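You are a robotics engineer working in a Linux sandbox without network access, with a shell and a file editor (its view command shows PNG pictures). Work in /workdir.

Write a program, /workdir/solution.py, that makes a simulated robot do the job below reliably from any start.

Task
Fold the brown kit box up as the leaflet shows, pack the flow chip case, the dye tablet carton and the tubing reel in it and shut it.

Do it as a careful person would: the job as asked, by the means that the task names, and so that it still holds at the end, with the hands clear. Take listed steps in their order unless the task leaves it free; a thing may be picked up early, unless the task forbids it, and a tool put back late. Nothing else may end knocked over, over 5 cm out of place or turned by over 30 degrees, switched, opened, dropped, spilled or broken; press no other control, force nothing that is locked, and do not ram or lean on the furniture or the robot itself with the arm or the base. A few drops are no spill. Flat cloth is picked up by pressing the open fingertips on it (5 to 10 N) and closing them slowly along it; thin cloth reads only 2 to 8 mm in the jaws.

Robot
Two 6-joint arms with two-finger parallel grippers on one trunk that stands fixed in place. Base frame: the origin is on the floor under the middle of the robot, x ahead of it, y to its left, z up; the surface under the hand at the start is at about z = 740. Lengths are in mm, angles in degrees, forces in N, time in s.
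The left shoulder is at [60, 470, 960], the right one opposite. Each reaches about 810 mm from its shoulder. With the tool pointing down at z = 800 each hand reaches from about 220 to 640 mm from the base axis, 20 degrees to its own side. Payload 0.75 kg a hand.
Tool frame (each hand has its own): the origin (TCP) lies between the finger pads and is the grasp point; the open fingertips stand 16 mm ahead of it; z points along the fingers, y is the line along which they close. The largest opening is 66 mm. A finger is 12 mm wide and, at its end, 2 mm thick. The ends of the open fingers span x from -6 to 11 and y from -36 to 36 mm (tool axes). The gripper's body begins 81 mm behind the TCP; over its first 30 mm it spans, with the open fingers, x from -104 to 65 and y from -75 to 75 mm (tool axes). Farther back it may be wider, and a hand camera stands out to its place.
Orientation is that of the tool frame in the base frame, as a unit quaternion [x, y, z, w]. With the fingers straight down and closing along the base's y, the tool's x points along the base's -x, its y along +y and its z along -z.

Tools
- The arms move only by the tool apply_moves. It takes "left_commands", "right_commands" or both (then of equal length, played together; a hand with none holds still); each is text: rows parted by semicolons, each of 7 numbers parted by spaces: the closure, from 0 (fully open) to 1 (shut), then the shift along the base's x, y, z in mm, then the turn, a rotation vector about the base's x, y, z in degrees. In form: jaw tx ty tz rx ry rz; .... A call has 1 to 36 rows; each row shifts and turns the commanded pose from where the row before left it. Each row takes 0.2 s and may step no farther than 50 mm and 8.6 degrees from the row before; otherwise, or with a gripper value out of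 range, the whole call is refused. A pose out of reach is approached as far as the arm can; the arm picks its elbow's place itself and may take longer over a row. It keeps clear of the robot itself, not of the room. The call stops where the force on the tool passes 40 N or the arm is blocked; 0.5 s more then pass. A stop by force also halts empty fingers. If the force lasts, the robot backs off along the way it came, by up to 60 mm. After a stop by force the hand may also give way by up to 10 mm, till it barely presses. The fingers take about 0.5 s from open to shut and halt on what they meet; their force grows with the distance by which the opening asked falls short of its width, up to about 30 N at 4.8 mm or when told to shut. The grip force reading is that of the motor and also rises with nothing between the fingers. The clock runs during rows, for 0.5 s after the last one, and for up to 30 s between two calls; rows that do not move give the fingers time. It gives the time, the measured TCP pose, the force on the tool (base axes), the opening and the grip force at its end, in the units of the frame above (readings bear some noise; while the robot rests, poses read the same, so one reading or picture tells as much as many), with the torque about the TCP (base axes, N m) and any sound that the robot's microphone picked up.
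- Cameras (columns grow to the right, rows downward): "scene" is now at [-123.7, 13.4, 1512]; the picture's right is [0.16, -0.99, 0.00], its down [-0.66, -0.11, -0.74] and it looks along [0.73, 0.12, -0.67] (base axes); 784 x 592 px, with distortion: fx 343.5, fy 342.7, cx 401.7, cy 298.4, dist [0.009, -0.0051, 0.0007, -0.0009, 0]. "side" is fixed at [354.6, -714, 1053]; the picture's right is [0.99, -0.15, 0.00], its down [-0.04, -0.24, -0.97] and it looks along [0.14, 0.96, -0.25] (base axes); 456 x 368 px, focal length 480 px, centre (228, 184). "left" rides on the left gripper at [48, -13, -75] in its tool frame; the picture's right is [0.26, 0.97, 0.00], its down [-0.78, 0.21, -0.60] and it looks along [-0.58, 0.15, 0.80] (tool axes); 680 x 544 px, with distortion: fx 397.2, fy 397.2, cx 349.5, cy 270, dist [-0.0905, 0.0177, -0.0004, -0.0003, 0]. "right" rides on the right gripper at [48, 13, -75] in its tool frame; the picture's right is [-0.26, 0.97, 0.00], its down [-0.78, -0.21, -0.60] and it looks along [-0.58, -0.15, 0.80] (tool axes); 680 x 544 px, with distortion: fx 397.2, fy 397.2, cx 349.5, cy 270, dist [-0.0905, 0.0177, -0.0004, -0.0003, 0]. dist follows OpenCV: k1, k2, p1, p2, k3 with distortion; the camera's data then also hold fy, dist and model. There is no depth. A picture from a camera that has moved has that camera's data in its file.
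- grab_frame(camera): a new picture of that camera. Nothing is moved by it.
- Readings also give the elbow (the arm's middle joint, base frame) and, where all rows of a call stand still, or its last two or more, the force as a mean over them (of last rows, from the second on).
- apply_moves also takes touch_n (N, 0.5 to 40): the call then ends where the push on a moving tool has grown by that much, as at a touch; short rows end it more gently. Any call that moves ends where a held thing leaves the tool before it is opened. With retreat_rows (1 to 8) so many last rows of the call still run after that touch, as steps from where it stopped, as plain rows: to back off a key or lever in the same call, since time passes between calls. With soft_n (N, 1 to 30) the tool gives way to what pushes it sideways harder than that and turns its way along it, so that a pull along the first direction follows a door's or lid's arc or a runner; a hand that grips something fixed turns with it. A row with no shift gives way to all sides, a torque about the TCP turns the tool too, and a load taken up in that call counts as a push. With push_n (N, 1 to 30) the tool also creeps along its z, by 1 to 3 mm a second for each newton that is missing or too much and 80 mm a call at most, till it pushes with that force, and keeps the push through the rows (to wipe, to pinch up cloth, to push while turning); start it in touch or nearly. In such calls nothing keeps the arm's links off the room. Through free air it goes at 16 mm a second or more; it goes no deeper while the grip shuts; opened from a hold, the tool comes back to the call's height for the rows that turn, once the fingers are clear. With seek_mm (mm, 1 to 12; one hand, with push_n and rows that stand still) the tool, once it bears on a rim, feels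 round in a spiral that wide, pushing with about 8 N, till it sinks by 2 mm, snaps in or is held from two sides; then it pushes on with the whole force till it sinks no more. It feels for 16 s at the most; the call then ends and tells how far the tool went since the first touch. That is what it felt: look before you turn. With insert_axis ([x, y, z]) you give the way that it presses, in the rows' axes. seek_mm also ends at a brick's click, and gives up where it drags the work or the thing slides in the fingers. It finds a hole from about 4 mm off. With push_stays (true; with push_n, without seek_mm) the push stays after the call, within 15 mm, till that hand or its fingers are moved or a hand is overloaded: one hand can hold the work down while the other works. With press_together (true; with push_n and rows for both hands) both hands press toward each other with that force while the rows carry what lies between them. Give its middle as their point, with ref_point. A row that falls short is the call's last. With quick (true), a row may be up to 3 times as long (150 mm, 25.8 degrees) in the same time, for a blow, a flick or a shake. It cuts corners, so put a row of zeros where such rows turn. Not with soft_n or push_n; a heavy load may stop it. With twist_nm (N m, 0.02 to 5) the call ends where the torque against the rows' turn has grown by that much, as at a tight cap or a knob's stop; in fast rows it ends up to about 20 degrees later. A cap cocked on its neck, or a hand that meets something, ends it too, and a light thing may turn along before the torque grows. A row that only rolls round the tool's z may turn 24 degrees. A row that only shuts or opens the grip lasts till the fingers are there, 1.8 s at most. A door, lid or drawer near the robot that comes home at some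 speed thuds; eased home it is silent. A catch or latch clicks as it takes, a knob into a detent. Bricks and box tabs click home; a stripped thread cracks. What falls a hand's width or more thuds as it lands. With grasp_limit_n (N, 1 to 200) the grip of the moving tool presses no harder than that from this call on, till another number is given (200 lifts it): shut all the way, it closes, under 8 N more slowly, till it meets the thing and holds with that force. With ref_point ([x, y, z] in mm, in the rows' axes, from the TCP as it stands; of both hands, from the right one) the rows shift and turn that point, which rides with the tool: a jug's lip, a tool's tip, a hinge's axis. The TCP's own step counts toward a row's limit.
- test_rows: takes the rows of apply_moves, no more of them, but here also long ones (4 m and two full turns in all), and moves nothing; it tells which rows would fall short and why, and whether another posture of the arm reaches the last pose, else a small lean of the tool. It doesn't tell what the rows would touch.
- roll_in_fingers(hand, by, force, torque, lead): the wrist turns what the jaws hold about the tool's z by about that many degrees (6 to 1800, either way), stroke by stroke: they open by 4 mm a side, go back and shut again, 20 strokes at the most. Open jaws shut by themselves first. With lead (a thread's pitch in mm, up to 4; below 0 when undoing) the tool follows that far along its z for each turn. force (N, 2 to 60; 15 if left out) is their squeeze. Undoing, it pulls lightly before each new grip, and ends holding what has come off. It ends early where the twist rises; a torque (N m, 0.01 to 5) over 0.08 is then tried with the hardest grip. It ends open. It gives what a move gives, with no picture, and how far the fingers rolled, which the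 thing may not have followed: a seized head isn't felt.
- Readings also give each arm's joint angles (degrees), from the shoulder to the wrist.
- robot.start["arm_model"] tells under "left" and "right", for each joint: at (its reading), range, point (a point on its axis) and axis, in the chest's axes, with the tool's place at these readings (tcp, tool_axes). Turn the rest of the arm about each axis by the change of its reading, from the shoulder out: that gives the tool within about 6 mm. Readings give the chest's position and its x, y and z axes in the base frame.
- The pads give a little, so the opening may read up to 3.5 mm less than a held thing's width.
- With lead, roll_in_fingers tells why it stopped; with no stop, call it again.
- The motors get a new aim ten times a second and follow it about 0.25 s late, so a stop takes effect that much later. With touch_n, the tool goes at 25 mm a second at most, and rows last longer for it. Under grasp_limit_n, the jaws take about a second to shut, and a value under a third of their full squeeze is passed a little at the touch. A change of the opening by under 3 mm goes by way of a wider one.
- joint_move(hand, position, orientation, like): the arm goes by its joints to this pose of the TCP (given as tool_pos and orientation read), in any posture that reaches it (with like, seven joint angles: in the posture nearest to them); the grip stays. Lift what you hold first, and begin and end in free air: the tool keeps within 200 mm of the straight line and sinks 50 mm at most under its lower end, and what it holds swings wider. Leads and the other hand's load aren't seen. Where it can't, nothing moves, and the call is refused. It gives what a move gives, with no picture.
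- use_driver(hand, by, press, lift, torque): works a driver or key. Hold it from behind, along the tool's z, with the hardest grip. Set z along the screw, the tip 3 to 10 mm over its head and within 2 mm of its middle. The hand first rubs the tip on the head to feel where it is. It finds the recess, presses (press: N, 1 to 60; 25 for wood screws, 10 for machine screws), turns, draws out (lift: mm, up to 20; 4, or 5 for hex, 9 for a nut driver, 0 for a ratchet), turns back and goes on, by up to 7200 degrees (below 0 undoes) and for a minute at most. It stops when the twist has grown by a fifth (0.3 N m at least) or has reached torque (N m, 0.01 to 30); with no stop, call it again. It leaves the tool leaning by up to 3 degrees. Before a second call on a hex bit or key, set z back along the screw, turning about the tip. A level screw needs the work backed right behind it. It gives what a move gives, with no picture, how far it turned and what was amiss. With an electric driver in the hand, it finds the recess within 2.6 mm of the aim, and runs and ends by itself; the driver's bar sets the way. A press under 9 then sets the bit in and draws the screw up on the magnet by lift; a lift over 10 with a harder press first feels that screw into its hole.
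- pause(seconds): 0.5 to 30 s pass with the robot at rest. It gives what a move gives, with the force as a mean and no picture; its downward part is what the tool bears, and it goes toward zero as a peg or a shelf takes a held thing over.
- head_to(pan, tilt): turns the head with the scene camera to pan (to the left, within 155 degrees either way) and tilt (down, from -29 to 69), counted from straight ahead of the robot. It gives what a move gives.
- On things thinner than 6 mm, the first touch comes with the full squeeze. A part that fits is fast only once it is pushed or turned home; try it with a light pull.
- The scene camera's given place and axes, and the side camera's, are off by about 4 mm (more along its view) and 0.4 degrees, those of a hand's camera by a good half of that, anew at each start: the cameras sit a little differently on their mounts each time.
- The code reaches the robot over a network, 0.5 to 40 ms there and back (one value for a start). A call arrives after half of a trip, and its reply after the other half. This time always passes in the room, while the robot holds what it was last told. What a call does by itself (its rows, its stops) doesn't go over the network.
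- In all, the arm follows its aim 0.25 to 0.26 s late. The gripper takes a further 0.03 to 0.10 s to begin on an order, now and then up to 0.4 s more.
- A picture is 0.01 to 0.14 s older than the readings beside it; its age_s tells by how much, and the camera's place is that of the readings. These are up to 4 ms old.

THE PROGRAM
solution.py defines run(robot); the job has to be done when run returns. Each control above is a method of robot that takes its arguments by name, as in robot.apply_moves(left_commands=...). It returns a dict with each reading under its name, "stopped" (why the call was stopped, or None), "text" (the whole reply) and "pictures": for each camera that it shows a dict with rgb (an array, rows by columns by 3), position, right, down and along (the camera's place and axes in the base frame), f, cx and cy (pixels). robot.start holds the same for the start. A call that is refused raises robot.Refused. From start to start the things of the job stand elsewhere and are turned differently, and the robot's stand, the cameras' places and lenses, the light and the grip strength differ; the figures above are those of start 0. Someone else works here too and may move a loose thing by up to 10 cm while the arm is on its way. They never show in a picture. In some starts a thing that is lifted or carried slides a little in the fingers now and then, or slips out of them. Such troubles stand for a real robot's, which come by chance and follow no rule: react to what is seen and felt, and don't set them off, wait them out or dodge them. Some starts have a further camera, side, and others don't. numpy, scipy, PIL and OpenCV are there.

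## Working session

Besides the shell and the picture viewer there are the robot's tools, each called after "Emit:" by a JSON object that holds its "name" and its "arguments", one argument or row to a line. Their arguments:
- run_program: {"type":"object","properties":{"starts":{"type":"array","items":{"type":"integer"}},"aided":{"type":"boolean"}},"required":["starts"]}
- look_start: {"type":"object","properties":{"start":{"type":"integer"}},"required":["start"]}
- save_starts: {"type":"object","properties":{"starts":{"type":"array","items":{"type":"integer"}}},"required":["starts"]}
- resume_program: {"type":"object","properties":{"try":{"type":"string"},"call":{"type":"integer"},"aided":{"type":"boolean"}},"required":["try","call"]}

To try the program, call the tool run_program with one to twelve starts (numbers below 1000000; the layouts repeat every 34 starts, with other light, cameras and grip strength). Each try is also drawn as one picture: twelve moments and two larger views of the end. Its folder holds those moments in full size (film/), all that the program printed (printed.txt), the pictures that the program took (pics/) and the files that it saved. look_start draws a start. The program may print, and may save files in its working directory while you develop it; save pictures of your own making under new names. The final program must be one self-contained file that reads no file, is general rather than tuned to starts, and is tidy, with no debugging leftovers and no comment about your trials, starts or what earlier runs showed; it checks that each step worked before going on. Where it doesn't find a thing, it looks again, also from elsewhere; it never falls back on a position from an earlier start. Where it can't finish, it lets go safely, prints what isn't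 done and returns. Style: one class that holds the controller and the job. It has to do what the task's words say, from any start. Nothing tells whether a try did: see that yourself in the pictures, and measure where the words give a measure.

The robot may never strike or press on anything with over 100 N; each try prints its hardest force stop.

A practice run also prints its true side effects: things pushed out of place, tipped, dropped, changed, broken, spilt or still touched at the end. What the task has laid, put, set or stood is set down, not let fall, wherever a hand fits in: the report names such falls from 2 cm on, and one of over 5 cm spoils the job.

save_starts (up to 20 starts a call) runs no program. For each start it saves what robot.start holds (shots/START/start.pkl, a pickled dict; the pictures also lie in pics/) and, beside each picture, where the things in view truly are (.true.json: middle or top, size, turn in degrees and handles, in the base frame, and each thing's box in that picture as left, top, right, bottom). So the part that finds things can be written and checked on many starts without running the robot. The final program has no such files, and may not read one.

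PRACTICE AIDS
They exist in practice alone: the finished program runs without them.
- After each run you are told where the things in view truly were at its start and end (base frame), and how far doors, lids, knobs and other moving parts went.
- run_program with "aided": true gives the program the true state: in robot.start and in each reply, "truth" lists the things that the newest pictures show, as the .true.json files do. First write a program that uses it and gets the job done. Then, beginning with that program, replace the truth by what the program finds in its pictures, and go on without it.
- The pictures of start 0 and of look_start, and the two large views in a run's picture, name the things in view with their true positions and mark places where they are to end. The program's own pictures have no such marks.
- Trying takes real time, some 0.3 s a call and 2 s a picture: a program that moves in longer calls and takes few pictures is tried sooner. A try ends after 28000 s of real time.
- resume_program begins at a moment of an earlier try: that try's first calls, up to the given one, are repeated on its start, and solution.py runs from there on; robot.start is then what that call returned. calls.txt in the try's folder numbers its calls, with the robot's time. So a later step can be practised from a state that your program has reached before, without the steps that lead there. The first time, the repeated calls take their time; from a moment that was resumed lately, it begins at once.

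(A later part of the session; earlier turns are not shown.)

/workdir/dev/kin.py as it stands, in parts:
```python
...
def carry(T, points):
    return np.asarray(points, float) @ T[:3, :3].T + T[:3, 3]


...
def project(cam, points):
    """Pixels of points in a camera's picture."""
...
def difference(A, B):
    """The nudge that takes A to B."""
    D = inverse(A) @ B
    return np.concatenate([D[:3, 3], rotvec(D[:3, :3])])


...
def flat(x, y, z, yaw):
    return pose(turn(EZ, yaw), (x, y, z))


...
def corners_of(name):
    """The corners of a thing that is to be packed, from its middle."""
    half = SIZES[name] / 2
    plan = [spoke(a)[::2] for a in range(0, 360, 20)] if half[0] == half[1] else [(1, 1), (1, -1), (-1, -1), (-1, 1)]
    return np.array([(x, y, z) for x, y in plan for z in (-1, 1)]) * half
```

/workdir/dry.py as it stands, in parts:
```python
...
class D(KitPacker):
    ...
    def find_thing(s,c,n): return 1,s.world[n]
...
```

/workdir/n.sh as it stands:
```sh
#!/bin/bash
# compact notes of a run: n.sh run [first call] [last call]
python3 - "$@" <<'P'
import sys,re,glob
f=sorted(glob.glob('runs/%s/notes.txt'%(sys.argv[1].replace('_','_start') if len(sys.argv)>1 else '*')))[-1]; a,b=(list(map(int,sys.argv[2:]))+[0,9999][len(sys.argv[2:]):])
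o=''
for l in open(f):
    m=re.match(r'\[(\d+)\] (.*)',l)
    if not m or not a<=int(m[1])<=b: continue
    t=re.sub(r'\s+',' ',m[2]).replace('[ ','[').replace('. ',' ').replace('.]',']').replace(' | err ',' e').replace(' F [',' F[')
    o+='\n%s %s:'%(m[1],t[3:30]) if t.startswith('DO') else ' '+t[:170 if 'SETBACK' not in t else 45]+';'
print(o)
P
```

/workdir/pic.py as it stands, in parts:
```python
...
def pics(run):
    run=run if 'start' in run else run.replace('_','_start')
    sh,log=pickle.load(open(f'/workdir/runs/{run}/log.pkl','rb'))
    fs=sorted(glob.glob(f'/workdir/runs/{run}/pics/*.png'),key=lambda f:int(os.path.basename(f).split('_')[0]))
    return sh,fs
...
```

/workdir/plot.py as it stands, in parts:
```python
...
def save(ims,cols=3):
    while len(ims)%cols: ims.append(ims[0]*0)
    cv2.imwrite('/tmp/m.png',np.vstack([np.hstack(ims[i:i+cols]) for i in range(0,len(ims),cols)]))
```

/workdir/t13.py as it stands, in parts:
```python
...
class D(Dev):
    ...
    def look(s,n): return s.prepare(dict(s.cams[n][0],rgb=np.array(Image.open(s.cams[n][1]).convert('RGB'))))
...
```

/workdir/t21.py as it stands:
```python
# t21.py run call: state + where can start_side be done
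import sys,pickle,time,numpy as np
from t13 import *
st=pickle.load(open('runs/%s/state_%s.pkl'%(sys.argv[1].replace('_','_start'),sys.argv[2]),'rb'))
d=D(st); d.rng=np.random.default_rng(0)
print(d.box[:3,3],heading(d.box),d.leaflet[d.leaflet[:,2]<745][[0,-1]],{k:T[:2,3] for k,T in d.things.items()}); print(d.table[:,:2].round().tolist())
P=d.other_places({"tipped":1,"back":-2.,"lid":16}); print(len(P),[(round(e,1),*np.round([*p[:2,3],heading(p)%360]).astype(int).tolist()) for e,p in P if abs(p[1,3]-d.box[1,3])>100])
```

View /workdir/runs/065_start24/film.png

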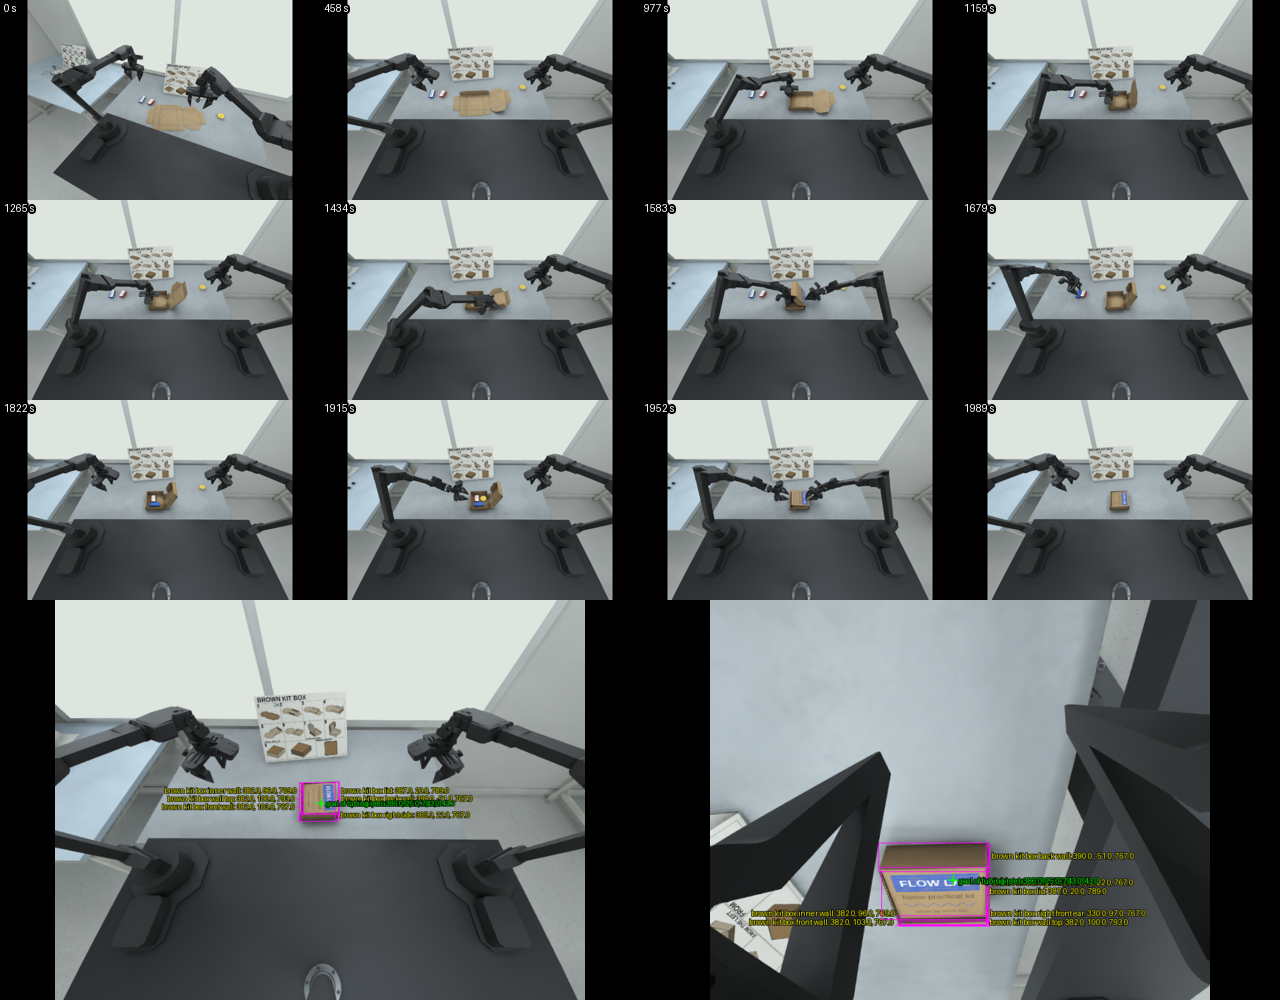

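```bash
cd /workdir && ./n.sh 065_24 60 230 | cut -c1-700; echo; ./n.sh 065_24 725 860 | cut -c1-500; echo; ./n.sh 065_41 760 800 | cut -c1-400; ./n.sh 065_59 30 75| cut -c1-400; ./n.sh 065_60 725 770| cut -c1-400; grep -h -B1 -A1 "heard.*th" runs/065_*/notes.txt | cut -c1-150 | head -30
```

```text
 => box=[391 67 742 -178 0]; => ;
70 start_side side-:
70 cock_lid 70: plan right 0.07 [1 0 20 0 45]; slipped 20.00; slipped 20.00; slipped 12.00; pried e[0 -5 0] F[0 0 -2] o 45; peak flap=16 lid=4 e[0 -2 0] F[1 1 1] o 45; => ;
122 cock_lid 70: plan right 0.12 [1 0 20 0 45]; slipped 0.00; slipped 0.00; slipped 0.00; pried e[-1 -5 1] F[-2 0 -2] o 45; peak flap=22 lid=68 e[-1 0 2] F[2 2 -1] o 45; => flap=18 lid=32; plan left 0.19 [-1 47 17 37]; low 27.79; stop stopped in row 33 (left hand):; forked back=-3 box=[386 62 773 -177 13] lid=16 side-=80 e[-3 -2 0] F[-3 2 -2] o 4; => box=[385 65 743 -176 0] lid=21 side-=39;
183 fold_side side- 150: plan left 0.15 [1 5 4 38 43]; peak back=0 bear-=-14 fear-=-14 side-=141 e[-5 1 4] F[-4 -1 8] o 43; => fear-=-1 side-=84;
222 start_side side+: shift 1.24 [410 65 184] 0.70; slide left 0.04 [1 0 -150 0 0 0];

 peak back=83 lid=33 e[-1 -1 1] F[0 4 1] o 0; => back=38;
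739 move_thing flow chip case: plan left 0.00 [1 0 0 0]; seen [2.73 -17.34 16.5 ] 1.2531668; stop stopped in row 4 (left hand): ; SETBACK the flow chip case is not in the fing; => flo=[466 464 749 5 0];
755 move_thing flow chip case: plan left 0.00 [1 0 0 0]; seen [2.79 -16.34 15.5 ] 1.2515678; stop stopped in row 7 (left hand): ; SETBACK the flow chip case is not in the fing; => dye=[467 355 749 175 0] flo=[468 396 749 -7 180];
773 move_thing flow chip case: slide left 0.02 [1 0 0]; => flo=[470 485 749 -8 180]; MOVED;
783 move_thing flow chip case: plan left 0.00 [-1 0 0 0]; seen [0.71 -1.46 -4.5 ] 2.0263114; => flo=[352 65 752 -87 180];
800 move_thing dye tablet carto: plan left 0.00 [-1 0 0 0]; seen [-0.31 0.32 -8.5 ] 1.2857981; => dye=[411 82 752 3 0]; ERR [-0 3 0];
816 move_thing tubing reel: plan right 0.75 [1 -9 70 16]; seen [1.87 1 0 ] 2.0370977; stop stopped in row 8 (right hand):; SETBACK the tubing reel is not in the fingers; => tub=[554 -384 749 60 0]; ERR [-0 3 0];
838 move_thing tubing reel: shift 1.22 [386 22 182] 0.70; slide left 0.08 [1 0 0]; ERR [-2 3 -1]; => box=[386 26 741 -177 0] dye=[412 48 752 3 0] flo=[354 29 752 -87 180]; ERR [-1 4 0] flap+8; plan right 0.36 [1 17 31 122]; seen [1.14 -0.65 0 ] 2.0267708;

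 => box=[397 6 741 11 0] dye=[430 -9 752 11 0];
762 move_thing tubing reel: plan right 0.28 [1 18 89 -62]; seen [-0.55 -2.76 0 ] 2.0247977; stop stopped in row 9 (right hand):; SETBACK the tubing reel is not in the fingers; => tub=[308 -360 749 15 0];
783 move_thing tubing reel: plan right 0.26 [-1 18 -19 -134]; seen [-0.08 -4.15 0 ] 2.0283911;
 ~> box=[361 -44 -158]; cal 0.28; station [365 60] 180.00;
42 move_thing flow chip case: plan left 0.00 [1 0 0 0]; seen [-4.22 -1.99 -3.5 ] 1.2585231; SETBACK the flow chip case is not in the fing; => box=[362 -43 741 -157 0] dye=[275 263 749 -105 0] flo=[534 231 749 39 0] tub=[338 -422 749 175 0];
56 move_thing dye tablet carto: plan left 0.03 [-1 27 -24 -63]; seen [-3.29 -1.73 -4 ] 1.2259808; => dye=[317 340 749 -163 0];
74 move_thing flow chip case: plan left 0.00 [1 0 0 0];
 => flo=[384 67 752 -99 0];
732 move_thing dye tablet carto: plan left 0.01 [1 -6 -7 25]; seen [-0.61 -1.69 -5 ] 1.2964938; stop stopped in row 21 (left hand):; SETBACK the dye tablet carton is not in the f; => dye=[432 262 749 86 0];
750 move_thing dye tablet carto: plan left 0.04 [-1 3 -49 -71]; seen [0.43 0.2 4 ] 1.2462478;
```

```bash
cd /workdir && for s in 41 59 61 66 78 34 45 46 24 60 31 33; do ./n.sh 065_$s | grep cock_lid | sed "s/^/$s: /" | cut -c1-420; done
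```

```text
41: 88 cock_lid 70: plan left 0.08 [-1 0 20 0 45]; slipped 16.00; slipped 16.00; slipped 12.00; pried e[1 -4 2] F[1 -1 -2] o 46; peak box=[382 -62 741 -8 0] flap=4 lid=68 e[1 0 3] F[-2 2 -1] o 46; => lid=32; plan right 0.06 [-1 -32 20 -35]; low 24.21; forked back=-4 box=[380 -56 775 -9 14] lid=18 side+=82 e[3 -1 2] F[5 4 -1] o 4; => back=-1 box=[379 -59 742 -10 0] lid=22 side+=39;
59: 104 cock_lid 70: plan right 0.08 [1 0 20 0 45]; slipped 20.00; pried lid=5 e[-1 0 -1] F[-2 -2 -3] o 46; peak lid=70 e[0 -1 0] F[2 3 0] o 46; => lid=34; plan left 0.04 [1 29 15 33]; low 25.60; forked back=-3 box=[363 50 773 -174 13] lid=16 side-=77 e[-6 -3 3] F[-5 1 -1] o 5; => box=[362 54 742 -173 0] lid=22 side-=38;
61: 89 cock_lid 70: plan right 0.12 [1 0 20 0 45]; slipped 12.00; slipped 20.00; slipped 8.00; pried lid=13 e[4 -6 0] F[-1 0 -2] o 46; peak flap=3 lid=70 e[-1 -1 -1] F[3 2 0] o 46; => lid=33; plan left 0.22 [1 52 15 41]; low 29.95; forked box=[427 49 770 -175 12] lid=14 side-=78 e[-5 -5 -1] F[-6 0 1] o 4; => box=[426 52 742 -175 0] lid=20 side-=39;
66: 73 cock_lid 70: plan right 0.09 [1 0 20 0 45]; slipped 16.00; slipped 16.00; pried lid=4 e[1 0 1] F[-2 -2 -1] o 45; peak flap=3 lid=70 e[1 -1 1] F[1 1 0] o 45; => lid=34; shift 7.49 [318 264 180] 2.60; station [318 264] -179.75;
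78: 119 cock_lid 70: plan right 0.08 [1 0 20 0 45]; pried box=[385 59 741 178 0] lid=4 e[-2 -1 1] F[-2 -1 -2] o 45; peak flap=3 lid=70 e[-1 -1 1] F[2 3 0] o 45; => lid=34; plan left 0.19 [1 47 19 41]; low 30.10; stop stopped in row 31 (left hand):; stop stopped in row 3 (left hand): ; stop stopped in row 4 (left hand): ; stop stopped in row 1 (left hand): ; stop stopped in row 1 (left hand): ; stop stopped in row 1 (
34: 72 cock_lid 70: plan right 0.05 [1 0 20 0 45]; slipped 12.00; slipped 20.00; slipped 8.00; pried lid=13 e[-3 -5 2] F[-2 -1 -1] o 45; peak flap=3 lid=70 e[-1 -1 1] F[2 2 0] o 45; => lid=33; plan left 0.19 [1 52 17 40]; low 30.36; forked back=-2 box=[388 64 771 -180 13] lid=15 side-=73 e[-7 -5 3] F[-6 2 0] o 4; => box=[387 67 742 -179 0] lid=21 side-=36;
45: 108 cock_lid 70: plan right 0.11 [1 0 20 0 45]; slipped 8.00; pried lid=4 e[0 1 0] F[-1 -2 -1] o 45; peak flap=3 lid=70 e[-1 -1 2] F[1 3 0] o 45; => lid=33; plan left 0.19 [1 52 17 38]; low 30.11; forked back=-3 box=[391 57 773 -179 13] lid=16 side-=80 e[-4 -4 1] F[-4 3 -1] o 4; => box=[391 61 742 -179 0] lid=22 side-=40;
46: 89 cock_lid 70: plan right 0.07 [1 0 20 0 45]; slipped 4.00; pried lid=5 e[-1 -1 0] F[-2 -1 -1] o 46; peak flap=3 lid=69 e[1 -1 1] F[1 2 1] o 46; => lid=33; plan left 0.53 [1 52 15 43]; low 29.63; forked back=-3 box=[417 48 770 180 12] lid=15 side-=71 e[-7 -4 2] F[-6 2 0] o 4; => box=[416 51 742 180 0] lid=21 side-=35;
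24: 70 cock_lid 70: plan right 0.07 [1 0 20 0 45]; slipped 20.00; slipped 20.00; slipped 12.00; pried e[0 -5 0] F[0 0 -2] o 45; peak flap=16 lid=4 e[0 -2 0] F[1 1 1] o 45; => ;
24: 122 cock_lid 70: plan right 0.12 [1 0 20 0 45]; slipped 0.00; slipped 0.00; slipped 0.00; pried e[-1 -5 1] F[-2 0 -2] o 45; peak flap=22 lid=68 e[-1 0 2] F[2 2 -1] o 45; => flap=18 lid=32; plan left 0.19 [-1 47 17 37]; low 27.79; stop stopped in row 33 (left hand):; forked back=-3 box=[386 62 773 -177 13] lid=16 side-=80 e[-3 -2 0] F[-3 2 -2] o 4; => box=[385 65 743 -176 0] lid=21 side-=39;
60: 90 cock_lid 70: plan right 0.09 [1 0 20 0 45]; slipped 8.00; pried lid=4 e[-1 -1 0] F[-2 -1 -2] o 45; peak flap=3 lid=70 e[0 0 0] F[1 2 0] o 45; => lid=33; plan left 0.19 [1 52 19 43]; low 30.21; stop stopped in row 32 (left hand):; stop stopped in row 3 (left hand): ; stop stopped in row 4 (left hand): ; stop stopped in row 1 (left hand): ; forked box=[385 59 774 178 15] lid=16 side-=82 e[-1 -3 -1] F[-3 1 -1] o 
31: 74 cock_lid 70: plan right 0.04 [1 0 20 0 45]; slipped 8.00; pried lid=3 e[0 1 1] F[-1 -1 -1] o 45; peak flap=3 lid=70 e[0 2 0] F[1 3 -1] o 46; => lid=34; plan left 0.11 [1 31 15 37]; low 25.77; forked box=[392 52 773 -175 13] lid=16 side-=79 e[-5 -3 3] F[-4 2 -1] o 4; => box=[391 56 742 -175 0] lid=21 side-=39;
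33: 95 cock_lid 70: plan right 0.07 [1 0 20 0 45]; slipped 16.00; slipped 16.00; pried lid=4 e[0 0 1] F[-2 -2 -2] o 45; peak flap=3 lid=70 e[-2 -1 1] F[2 2 0] o 45; => lid=33; plan left 0.19 [-1 51 16 37]; low 29.71; forked back=-3 box=[388 47 774 -178 13] lid=17 side-=81 e[-3 -2 0] F[-5 3 -2] o 4; => box=[387 50 742 -177 0] lid=22 side-=39;
```

```bash
cd /workdir && grep -n "seen\|stop " runs/065_start24/notes.txt | tail -12; cat pic.py; cat t13.py | head -30; grep -n "" t21.py | head -30
```

```text
6:[43] seen [ 0.34 -2.65  0.  ] 2.0152888
31:[169] stop stopped in row 33 (left hand):
130:[741] seen [  2.73 -17.34  16.5 ] 1.2531668
131:[746] stop stopped in row 4 (left hand): 
136:[757] seen [  2.79 -16.34  15.5 ] 1.2515678
137:[763] stop stopped in row 7 (left hand): 
146:[785] seen [ 0.71 -1.46 -4.5 ] 2.0263114
150:[802] seen [-0.31  0.32 -8.5 ] 1.2857981
155:[819] seen [1.87 1.   0.  ] 2.0370977
156:[825] stop stopped in row 8 (right hand):
167:[850] seen [ 1.14 -0.65  0.  ] 2.0267708
# pic.py run call -> picture path
import sys,pickle,glob,os
def pics(run):
    run=run if 'start' in run else run.replace('_','_start')
    sh,log=pickle.load(open(f'/workdir/runs/{run}/log.pkl','rb'))
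    fs=sorted(glob.glob(f'/workdir/runs/{run}/pics/*.png'),key=lambda f:int(os.path.basename(f).split('_')[0]))
    return sh,fs
if __name__=='__main__':
    sh,fs=pics(sys.argv[1]); fs=fs[len(fs)-len(sh):]
    for n in sys.argv[2:]:
        print(*[f for s,f in zip(sh,fs) if s['n']==int(n)])
# offline tracker test: t13.py runs... (env P="TH=.." overrides, V=1 verbose, S=step)
import sys,os,time,pickle,numpy as np,multiprocessing as mp
from PIL import Image
from pic import pics
src=''.join(open('/workdir/dev/'+f+'.py').read() for f in ('kin','ctl','vis','plan','job','main','dbg')).replace("open('notes.txt', 'w')","None"); exec(compile(src,'src','exec'))
cv2.setNumThreads(1)
TH,GR,BASE,EW,SW,PRIOR,PRIOR2,DIL=.11,.04,.25,5,2,20,10,.4
exec(os.environ.get('P',''))
GROUP={'back':('back','lid'),'lid':('back','lid','flap'),'front':('front','inner','top'),'flap':('flap','lid','back')}
class D(Dev):
    def __init__(s,st): s.__dict__.update(pickle.loads(pickle.dumps(st))); s.evals=0; s.aim={h:Way(*w) for h,w in s.aim.items()}
    def note(s,*a): pass
    def look(s,n): return s.prepare(dict(s.cams[n][0],rgb=np.array(Image.open(s.cams[n][1]).convert('RGB'))))
def cases(run):
    sh,fs=pics(run); fs=fs[len(fs)-len(sh):]; i=0
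    while i<len(sh):
        if 'track' in sh[i]:
            k=len(sh[i]['track'][0]); yield run,sh[i:i+k],fs[i:i+k]; i+=k
        else: i+=1
def one(c):
    run,sh,fs=c; cams,names=sh[0]['track']; seen={}
    if len(names)==1 and len(cams)==3: names=GROUP.get(names[0],names)
    for s in sh: seen.update(s['truth'])
    t=D(sh[0]['state']); t.robot=type('R',(),{'truth':seen}); t.cheat(seen); A=truth_angles(seen)
    d=D(sh[0]['state']); d.cams={s['name']:(s,f) for s,f in zip(sh,fs)}; t0=time.process_time(); before=dict(d.angles); b0=difference(t.box,d.box)[[0,1,5]]
    d.angles.update({k:v for k,v in A.items() if k=='back' and k not in names}); exec(os.environ.get('PRE',''))
    KitPacker.track(d,[d.look(c) for c in cams],*names)
    e={k:d.angles[k]-v for k,v in A.items()}
    if 'top' in e and 'inner' in e: e['inner']+=e.pop('top')
    else: e.pop('top',0); e.pop('inner',0)
1:# t21.py run call: state + where can start_side be done
2:import sys,pickle,time,numpy as np
3:from t13 import *
4:st=pickle.load(open('runs/%s/state_%s.pkl'%(sys.argv[1].replace('_','_start'),sys.argv[2]),'rb'))
5:d=D(st); d.rng=np.random.default_rng(0)
6:print(d.box[:3,3],heading(d.box),d.leaflet[d.leaflet[:,2]<745][[0,-1]],{k:T[:2,3] for k,T in d.things.items()}); print(d.table[:,:2].round().tolist())
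7:P=d.other_places({"tipped":1,"back":-2.,"lid":16}); print(len(P),[(round(e,1),*np.round([*p[:2,3],heading(p)%360]).astype(int).tolist()) for e,p in P if abs(p[1,3]-d.box[1,3])>100])
```

```bash
cd /workdir && cat > t23.py <<'E'
# close looks: t23.py runs... : error of find_thing against truth (hand camera)
from t13 import *
import re
def closes(run):
    sh,fs=pics(run); fs=fs[len(fs)-len(sh):]; txt=open('runs/%s/notes.txt'%run).read(); name=None
    for l in txt.splitlines():
        m=re.match(r'\[(\d+)\] (DO move_thing (.*)|seen )',l)
        if m and m.group(3): name=m.group(3)
        elif m:
            for s,f in zip(sh,fs):
                if s['n']==int(m.group(1)) and name in s['truth']: yield run,name,s,f
def go(c):
    run,name,s,f=c; d=D(s['state']); d.cams={s['name']:(s,f)}; cam=d.look(s['name']); sc,T=d.find_thing(cam,name); t=s['truth'][name]
    if T is None: return run,s['n'],name,sc,np.full(3,99.),f,None
    e=difference(flat(*t['centre'],t['yaw']),T)[[0,1,5]]; e[2]=0 if 'reel' in name else (e[2]+90)%180-90
    px=project(cam,carry(T,corners_of(name))); im=cam['rgb'].copy(); cv2.polylines(im,[cv2.convexHull(np.int32(px))],True,(0,255,0),1); m=px.mean(0)
    return run,s['n'],name,sc,e,f,cv2.getRectSubPix(im,(380,380),(float(m[0]),float(m[1])))
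if __name__=='__main__':
    R=mp.Pool(2).map(go,[c for r in sys.argv[1:] for c in closes(os.path.basename(r))],1)
    R.sort(key=lambda r:-np.abs(r[4]*[.5,.5,1]).max()); print(len(R))
    for r in R[:12]: print(r[0],r[1],r[2][:4],'%.2f'%r[3],r[4].round(1),os.path.basename(r[5]))
    ims=[r[6] for r in R if r[6] is not None][:8]; Image.fromarray(np.vstack([np.hstack(ims[:4]),np.hstack(ims[4:8])])).save('/tmp/a.png')
E
export OMP_NUM_THREADS=1; time python3 t23.py runs/065_start* runs/061_start* runs/060_start*
```

```text
172
065_start66 866 tubi 2.02 [9.3 0.1 0. ] 904_right.png
061_start40 739 dye  1.26 [ 4.4  9.  -0.5] 775_left.png
061_start40 753 dye  1.27 [ 2.1  8.9 -0.5] 789_left.png
061_start40 720 flow 1.19 [-8.6  4.9 -0.5] 756_left.png
061_start35 715 flow 1.22 [-7.7 -0.4  0.5] 748_left.png
065_start66 128 flow 1.25 [-7.3 -2.3  0. ] 157_left.png
065_start45 747 tubi 2.03 [-7.2  2.6  0. ] 781_right.png
065_start66 829 flow 1.27 [-7.1 -2.7  0. ] 867_left.png
061_start35 732 dye  1.28 [ 6.9 -2.8  0.5] 765_left.png
065_start66 848 dye  1.22 [-2.4  6.6  1.5] 886_left.png
061_start40 43 flow 1.26 [-3.4 -6.5 -1. ] 055_left.png
060_start32 126 flow 1.25 [-6.5 -1.1  0. ] 152_left.png
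real	0m38.659s
user	0m57.094s
sys	0m2.743s
```

View /tmp/a.png

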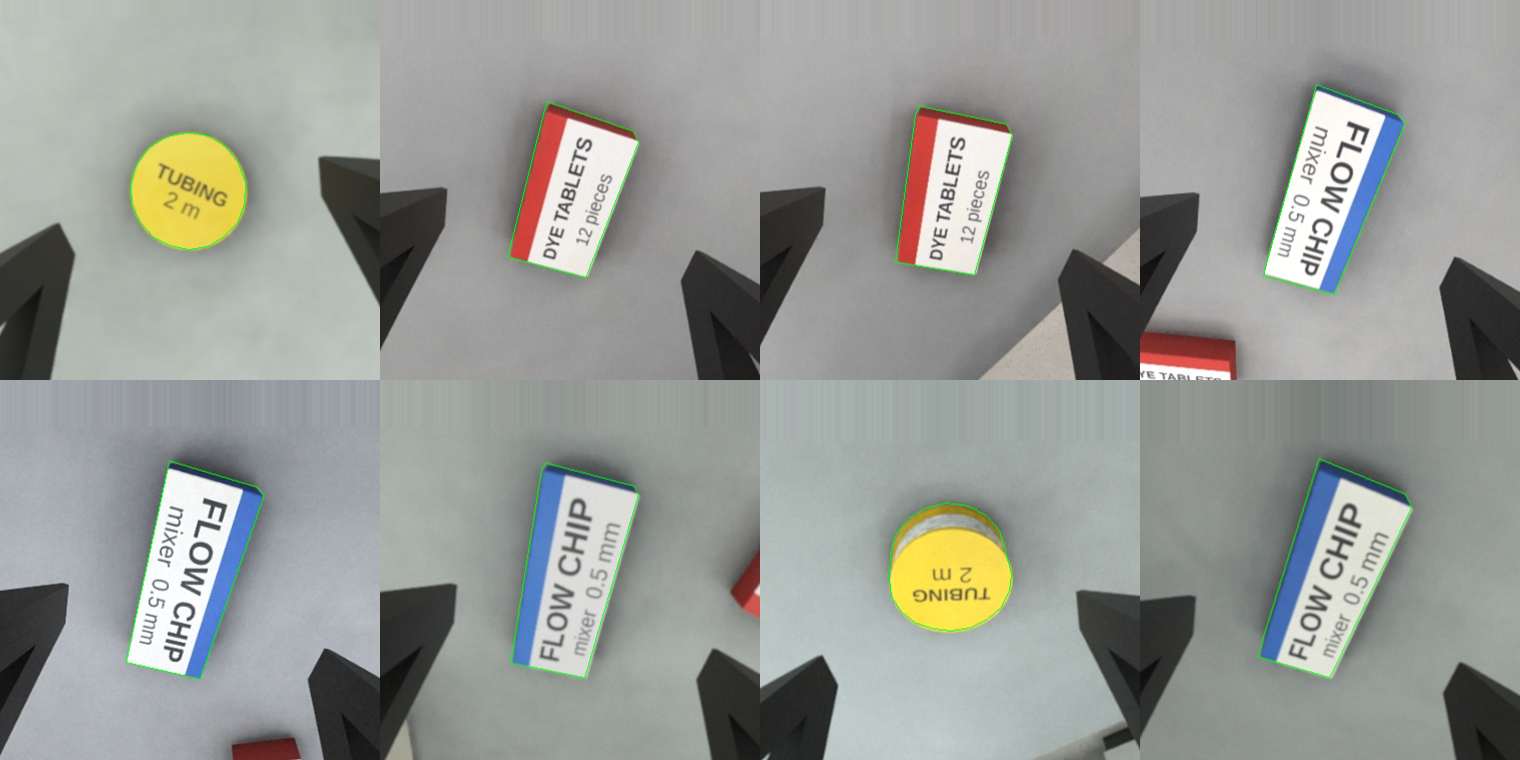

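```bash
cd /workdir && python3 final.py /tmp/sol.py && head -12 /tmp/sol.py && awk 'length>120{print FILENAME":"FNR": "length}' dev/kin.py dev/ctl.py dev/vis.py dev/plan.py dev/job.py dev/main.py | wc -l; python3 -m pyflakes /tmp/sol.py 2>&1 | head; python3 - <<'E'
import ast,re
s=open('/tmp/sol.py').read(); t=ast.parse(s)
names=[n.name for n in ast.walk(t) if isinstance(n,ast.FunctionDef)]+[x.id for n in t.body if isinstance(n,ast.Assign) for tg in n.targets for x in ast.walk(tg) if isinstance(x,ast.Name)]
print('unused',[n for n in set(names) if len(re.findall(r'\b%s\b'%n,s))<2])
print('no doc',[n.name for n in t.body+[m for c in t.body if isinstance(c,ast.ClassDef) for m in c.body] if isinstance(n,ast.FunctionDef) and not ast.get_docstring(n)])
E
for f in kin ctl vis plan job main; do awk -v f=$f 'length>120{print f":"FNR": "$0}' dev/$f.py; done
```

```text
1744 lines; longest 148
"""Folds the brown kit box, packs the flow chip case, the dye tablet carton and the tubing reel in it and shuts it.

The arms are first calibrated by looking at the flat blank. For each fold one hand holds the box while the other
bends a panel farther than it is to stand, since card springs back. After each step a jointed model of the box is
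fitted to the cameras' pictures, and the step is done again unless the panel is seen to rest where it should.
"""
import contextlib
import functools
import itertools
import math
import re
from collections import namedtuple
50
python3.13: No module named pyflakes
unused ['run', '__init__']
no doc ['unit', 'turn', 'pose', 'inverse', 'carry', 'rotvec', 'from_rotvec', 'wrap', 'creased', 'hand_points', 'between', 'raised', 'shifted', 'flat', 'heading', 'slack', 'footprint', 'run', '__init__', 'call', 'read_pose', 'read_angles', 'miss', 'camera_pose', 'sample', 'room_points', 'front_grip', 'things_near', 'hinge', 'wait', 'let_go', 'fold_side', 'fold_on_lid', 'lid_folds', 'slide', 'slide_box', 'in_box', 'check_grip', 'lock_front', 'fold_tray', 'fold_lid', 'pack', 'do_job']
kin:74: TOP_VIEW = np.stack(np.meshgrid(np.arange(100, 1000, CELL), np.arange(-700, 700, CELL), TABLE_Z, indexing="ij"), -1)[:, :, 0]
kin:103: # Rolling the inner wall over: the front wall's angle, the angle beyond it, the finger's distance from the crease, its force.
kin:237:     """A frame on a panel's crease: x is where the unfolded panel points, y lies along the crease, z is the way it folds."""
kin:240:     return panel_frame(panel.parent, angles) @ pose(np.column_stack([x, np.cross(EZ, x), EZ]), [*panel.crease, CARD / 2])
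kin:266: SLABS = np.array([[(*panel.corners[k % len(panel.corners)], z, 1) for k in range(6) for z in (0, CARD)] for panel in PANELS.values()])
kin:331:     The hand leans along the crease. At point ends the finger behind the fold (-1), the one ahead (1) or their middle."""
ctl:112:             self.reply = self.call("apply_moves", **{h + "_commands": self.spell(h, plans[h][:36]) for h in plans}, **options)
ctl:173:         """Command the arm to these joint angles, or to those that it has, so that later rows count from a known pose."""
ctl:177:                                position=T[:3, 3].tolist(), orientation=Rotation.from_matrix(T[:3, :3]).as_quat().tolist())
vis:55:         brown, light, free = (self.sample(image, pixels) for image in (cam["brown"], cam["colour"][..., 1], cam["free"]))
vis:75:         coloured = (np.abs(wrap(hue - HUES[name])) < (8 if disc else 16)) & (saturation > (0.42 if disc else 0.25)) & (value * saturation > 0.08)
vis:79:         _, _, stats, middles = cv2.connectedComponentsWithStats(cv2.morphologyEx(np.uint8(coloured), cv2.MORPH_CLOSE, np.ones((3, 3))))
vis:103:             starts = itertools.product(x + np.arange(-24, 25, 8), y + np.arange(-24, 25, 8), [0] if disc else range(0, 180, 15))
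vis:221:         """The part of a picture round the box, with maps of card (1) against table (-1) and of the edges on the card."""
vis:231:             hidden += [shell(*corners, 999) @ way.R.T + way.p for corners in HAND] + [finger_corners(way, (0, 60, FINGER))]
vis:235:         edges = cv2.GaussianBlur(np.dstack([dy * dy, -2 * dx * dy, dx * dx]) / (dx * dx + dy * dy + 0.0016)[..., None], (0, 0), 1)
plan:5:         """Points, in the box's axes, on the edges of the panels that have these new angles, and on those of all others."""
plan:12:                                                   for name, T in self.things.items() if name not in (*self.packed, *but)])
plan:15:         """How near a path comes to the arm's limits, the room, the card and the other hand: 0 is easy, 1 is barely to be done."""
plan:86:             return [raised(drawn(way, 22, 50), 3), raised(way, 3), way, way._replace(force=-14 * EZ), way._replace(force=2 * EY - 14 * EZ)]
plan:105:                 apart[hand] = shell(*middle + np.outer([-1, 1], [60, 20, 60]) + [0, -SIDE[hand] * (130 - 25 * attempt), 120], 30)
plan:113:             second = self.choose([OTHER[hand]], *hold, carry(self.box, swept), 60 * len(hold[1]), carry(self.box, moved[moved[:, 2] > 10]))
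plan:142:             stops = [self.backed(hand, w, max(TABLE_Z + height - w.p[2] + back * w.R[2, 2], 0), back) for w in (start, goal)]
plan:149:             path = [a for a, b in zip(path, path[1:]) if np.abs(a.p - b.p).max() + 50 * np.abs(a.R - b.R).max() > 1] + [goal]
plan:192:         if not self.track([self.look(camera) for camera in ("scene", *hands)]) or np.abs(difference(before, self.box)).max() > 7:
plan:202:         return [name for name, T in self.things.items() if name not in self.packed and within(zone, [T[:3, 3]])[0] > -margin]
plan:205:         """Where the box can be slid to, on the table and clear of the robot and the leaflet, and what that costs; cheapest first."""
plan:215:             *_, place = way = [flat(*self.box[:3, 3] + (t * x, t * y, 0), heading(self.box) + t * yaw) for t in steps(0, 1, 1 / 6)]
plan:222:         """What the planner gives for the box with these angles. If it lacks room, the box is first slid to where there is."""
job:45:         """Feel for the table beside an edge and slide a finger along it to the edge; gives the path set to that height."""
job:129:         self.overfold(name, 43.6, peak, self.pressing("lid", (-40, 0, 40), (150, 195, 240), 20, 2 * self.hinge(name, {"back": 0, "lid": 0})[:3, 0]))
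job:145:                 path.append(Way(carry(H, point), R, 0.0, H[:3, :3] @ on * 1.2 * (a > first + 20), {name: max(a, first + 18)}))
job:194:         free = (np.sort(-self.box[0, 0] * np.array([25, 35, 50])), (55, 58, 62)) if self.packed else ((-45, 0, 45), (10, 40, 62))
job:199:             self.move({hand: [drawn(between(path[-1], upright, t), 0, 0) for t in (0, 0.3, 0.6, 1, 1, 1, 1)]}, grasp_limit_n=12)
job:230:             stage(back, slope - back, 143 if self.angles["flap"] > 30 else 187, np.interp(slope, (10, 45, 75), (17, 50, 84)),
job:237:             path = [jaws(H, point + along * EY, face, lean, flip, 0.0, 1, force, folds) for point, face, force, folds in stages]
job:265:                 path.append(jaws(H, point, face, lean, flip, 44, 1, T[:3, 2] * max(lid - 25, 0) / 10, self.lid_folds(back, lid)))
job:270:         """One hand spans the lid's crease and lowers the lid, while the other steadies the box and then tucks the flap in."""
job:316:             path = [jaws(H, radius * spoke(folds[name]) + along * EY, folds[name], lean, flip, 0.0, folds=folds) for H, folds in stages]
main:29:         paths = {hand: placed(self.box, path) for hand, path in ((plan.hand, plan.path), (OTHER[plan.hand], plan.hold)) if path}
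main:41:         return self.team(self.roles()[:1], *[self.sliding(self.pressing("base", (-60, 0, 60), vs, 5), self.box, goal) for vs in ends])
main:52:         """A task: take a thing across its width and set it down at the goal, turned any way, or else in its place in the box."""
main:59:             grip = Way(np.zeros(3), turn(EZ, twist * disc + 90 + 90 * flip) @ turn(EY, lean) @ DOWN, min(width + 22, OPENING))
main:62:             give, = placed(goal @ flat(0, 0, 0, 180 * round(spin / 180) if boxed and not disc else spin), [drawn(grip, 0, width + 8)])
main:104:         """Pick a thing up after a close look at it and set it down at the goal. One that lies too far off is slid nearer."""
main:117:         self.travel(hand, self.backed(hand, self.viewpoint(hand, source[:3, 3], self.box[:3, :3] @ plan.path[0].R, 150), 35, 0), 8)
main:145:         """The place within easy reach nearest to a thing that is clear of these zones, the blank, the leaflet and the other things."""
main:213:         return min(map(fault, itertools.product(range(300, 460, 5), range(30, 91, 10), range(-16, 17, 4))), key=lambda f: f[0])[1]
main:263:             self.fold(name, 28, self.lead_panel, name, 24, ranges, *[{"back": 28, "lid": 24, name: a} for a in (90, 50)])
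main:285:                   "folding the lid": self.fold_lid, "packing": self.pack, "shutting": lambda: self.fold("lid", 86, self.shut)}
```

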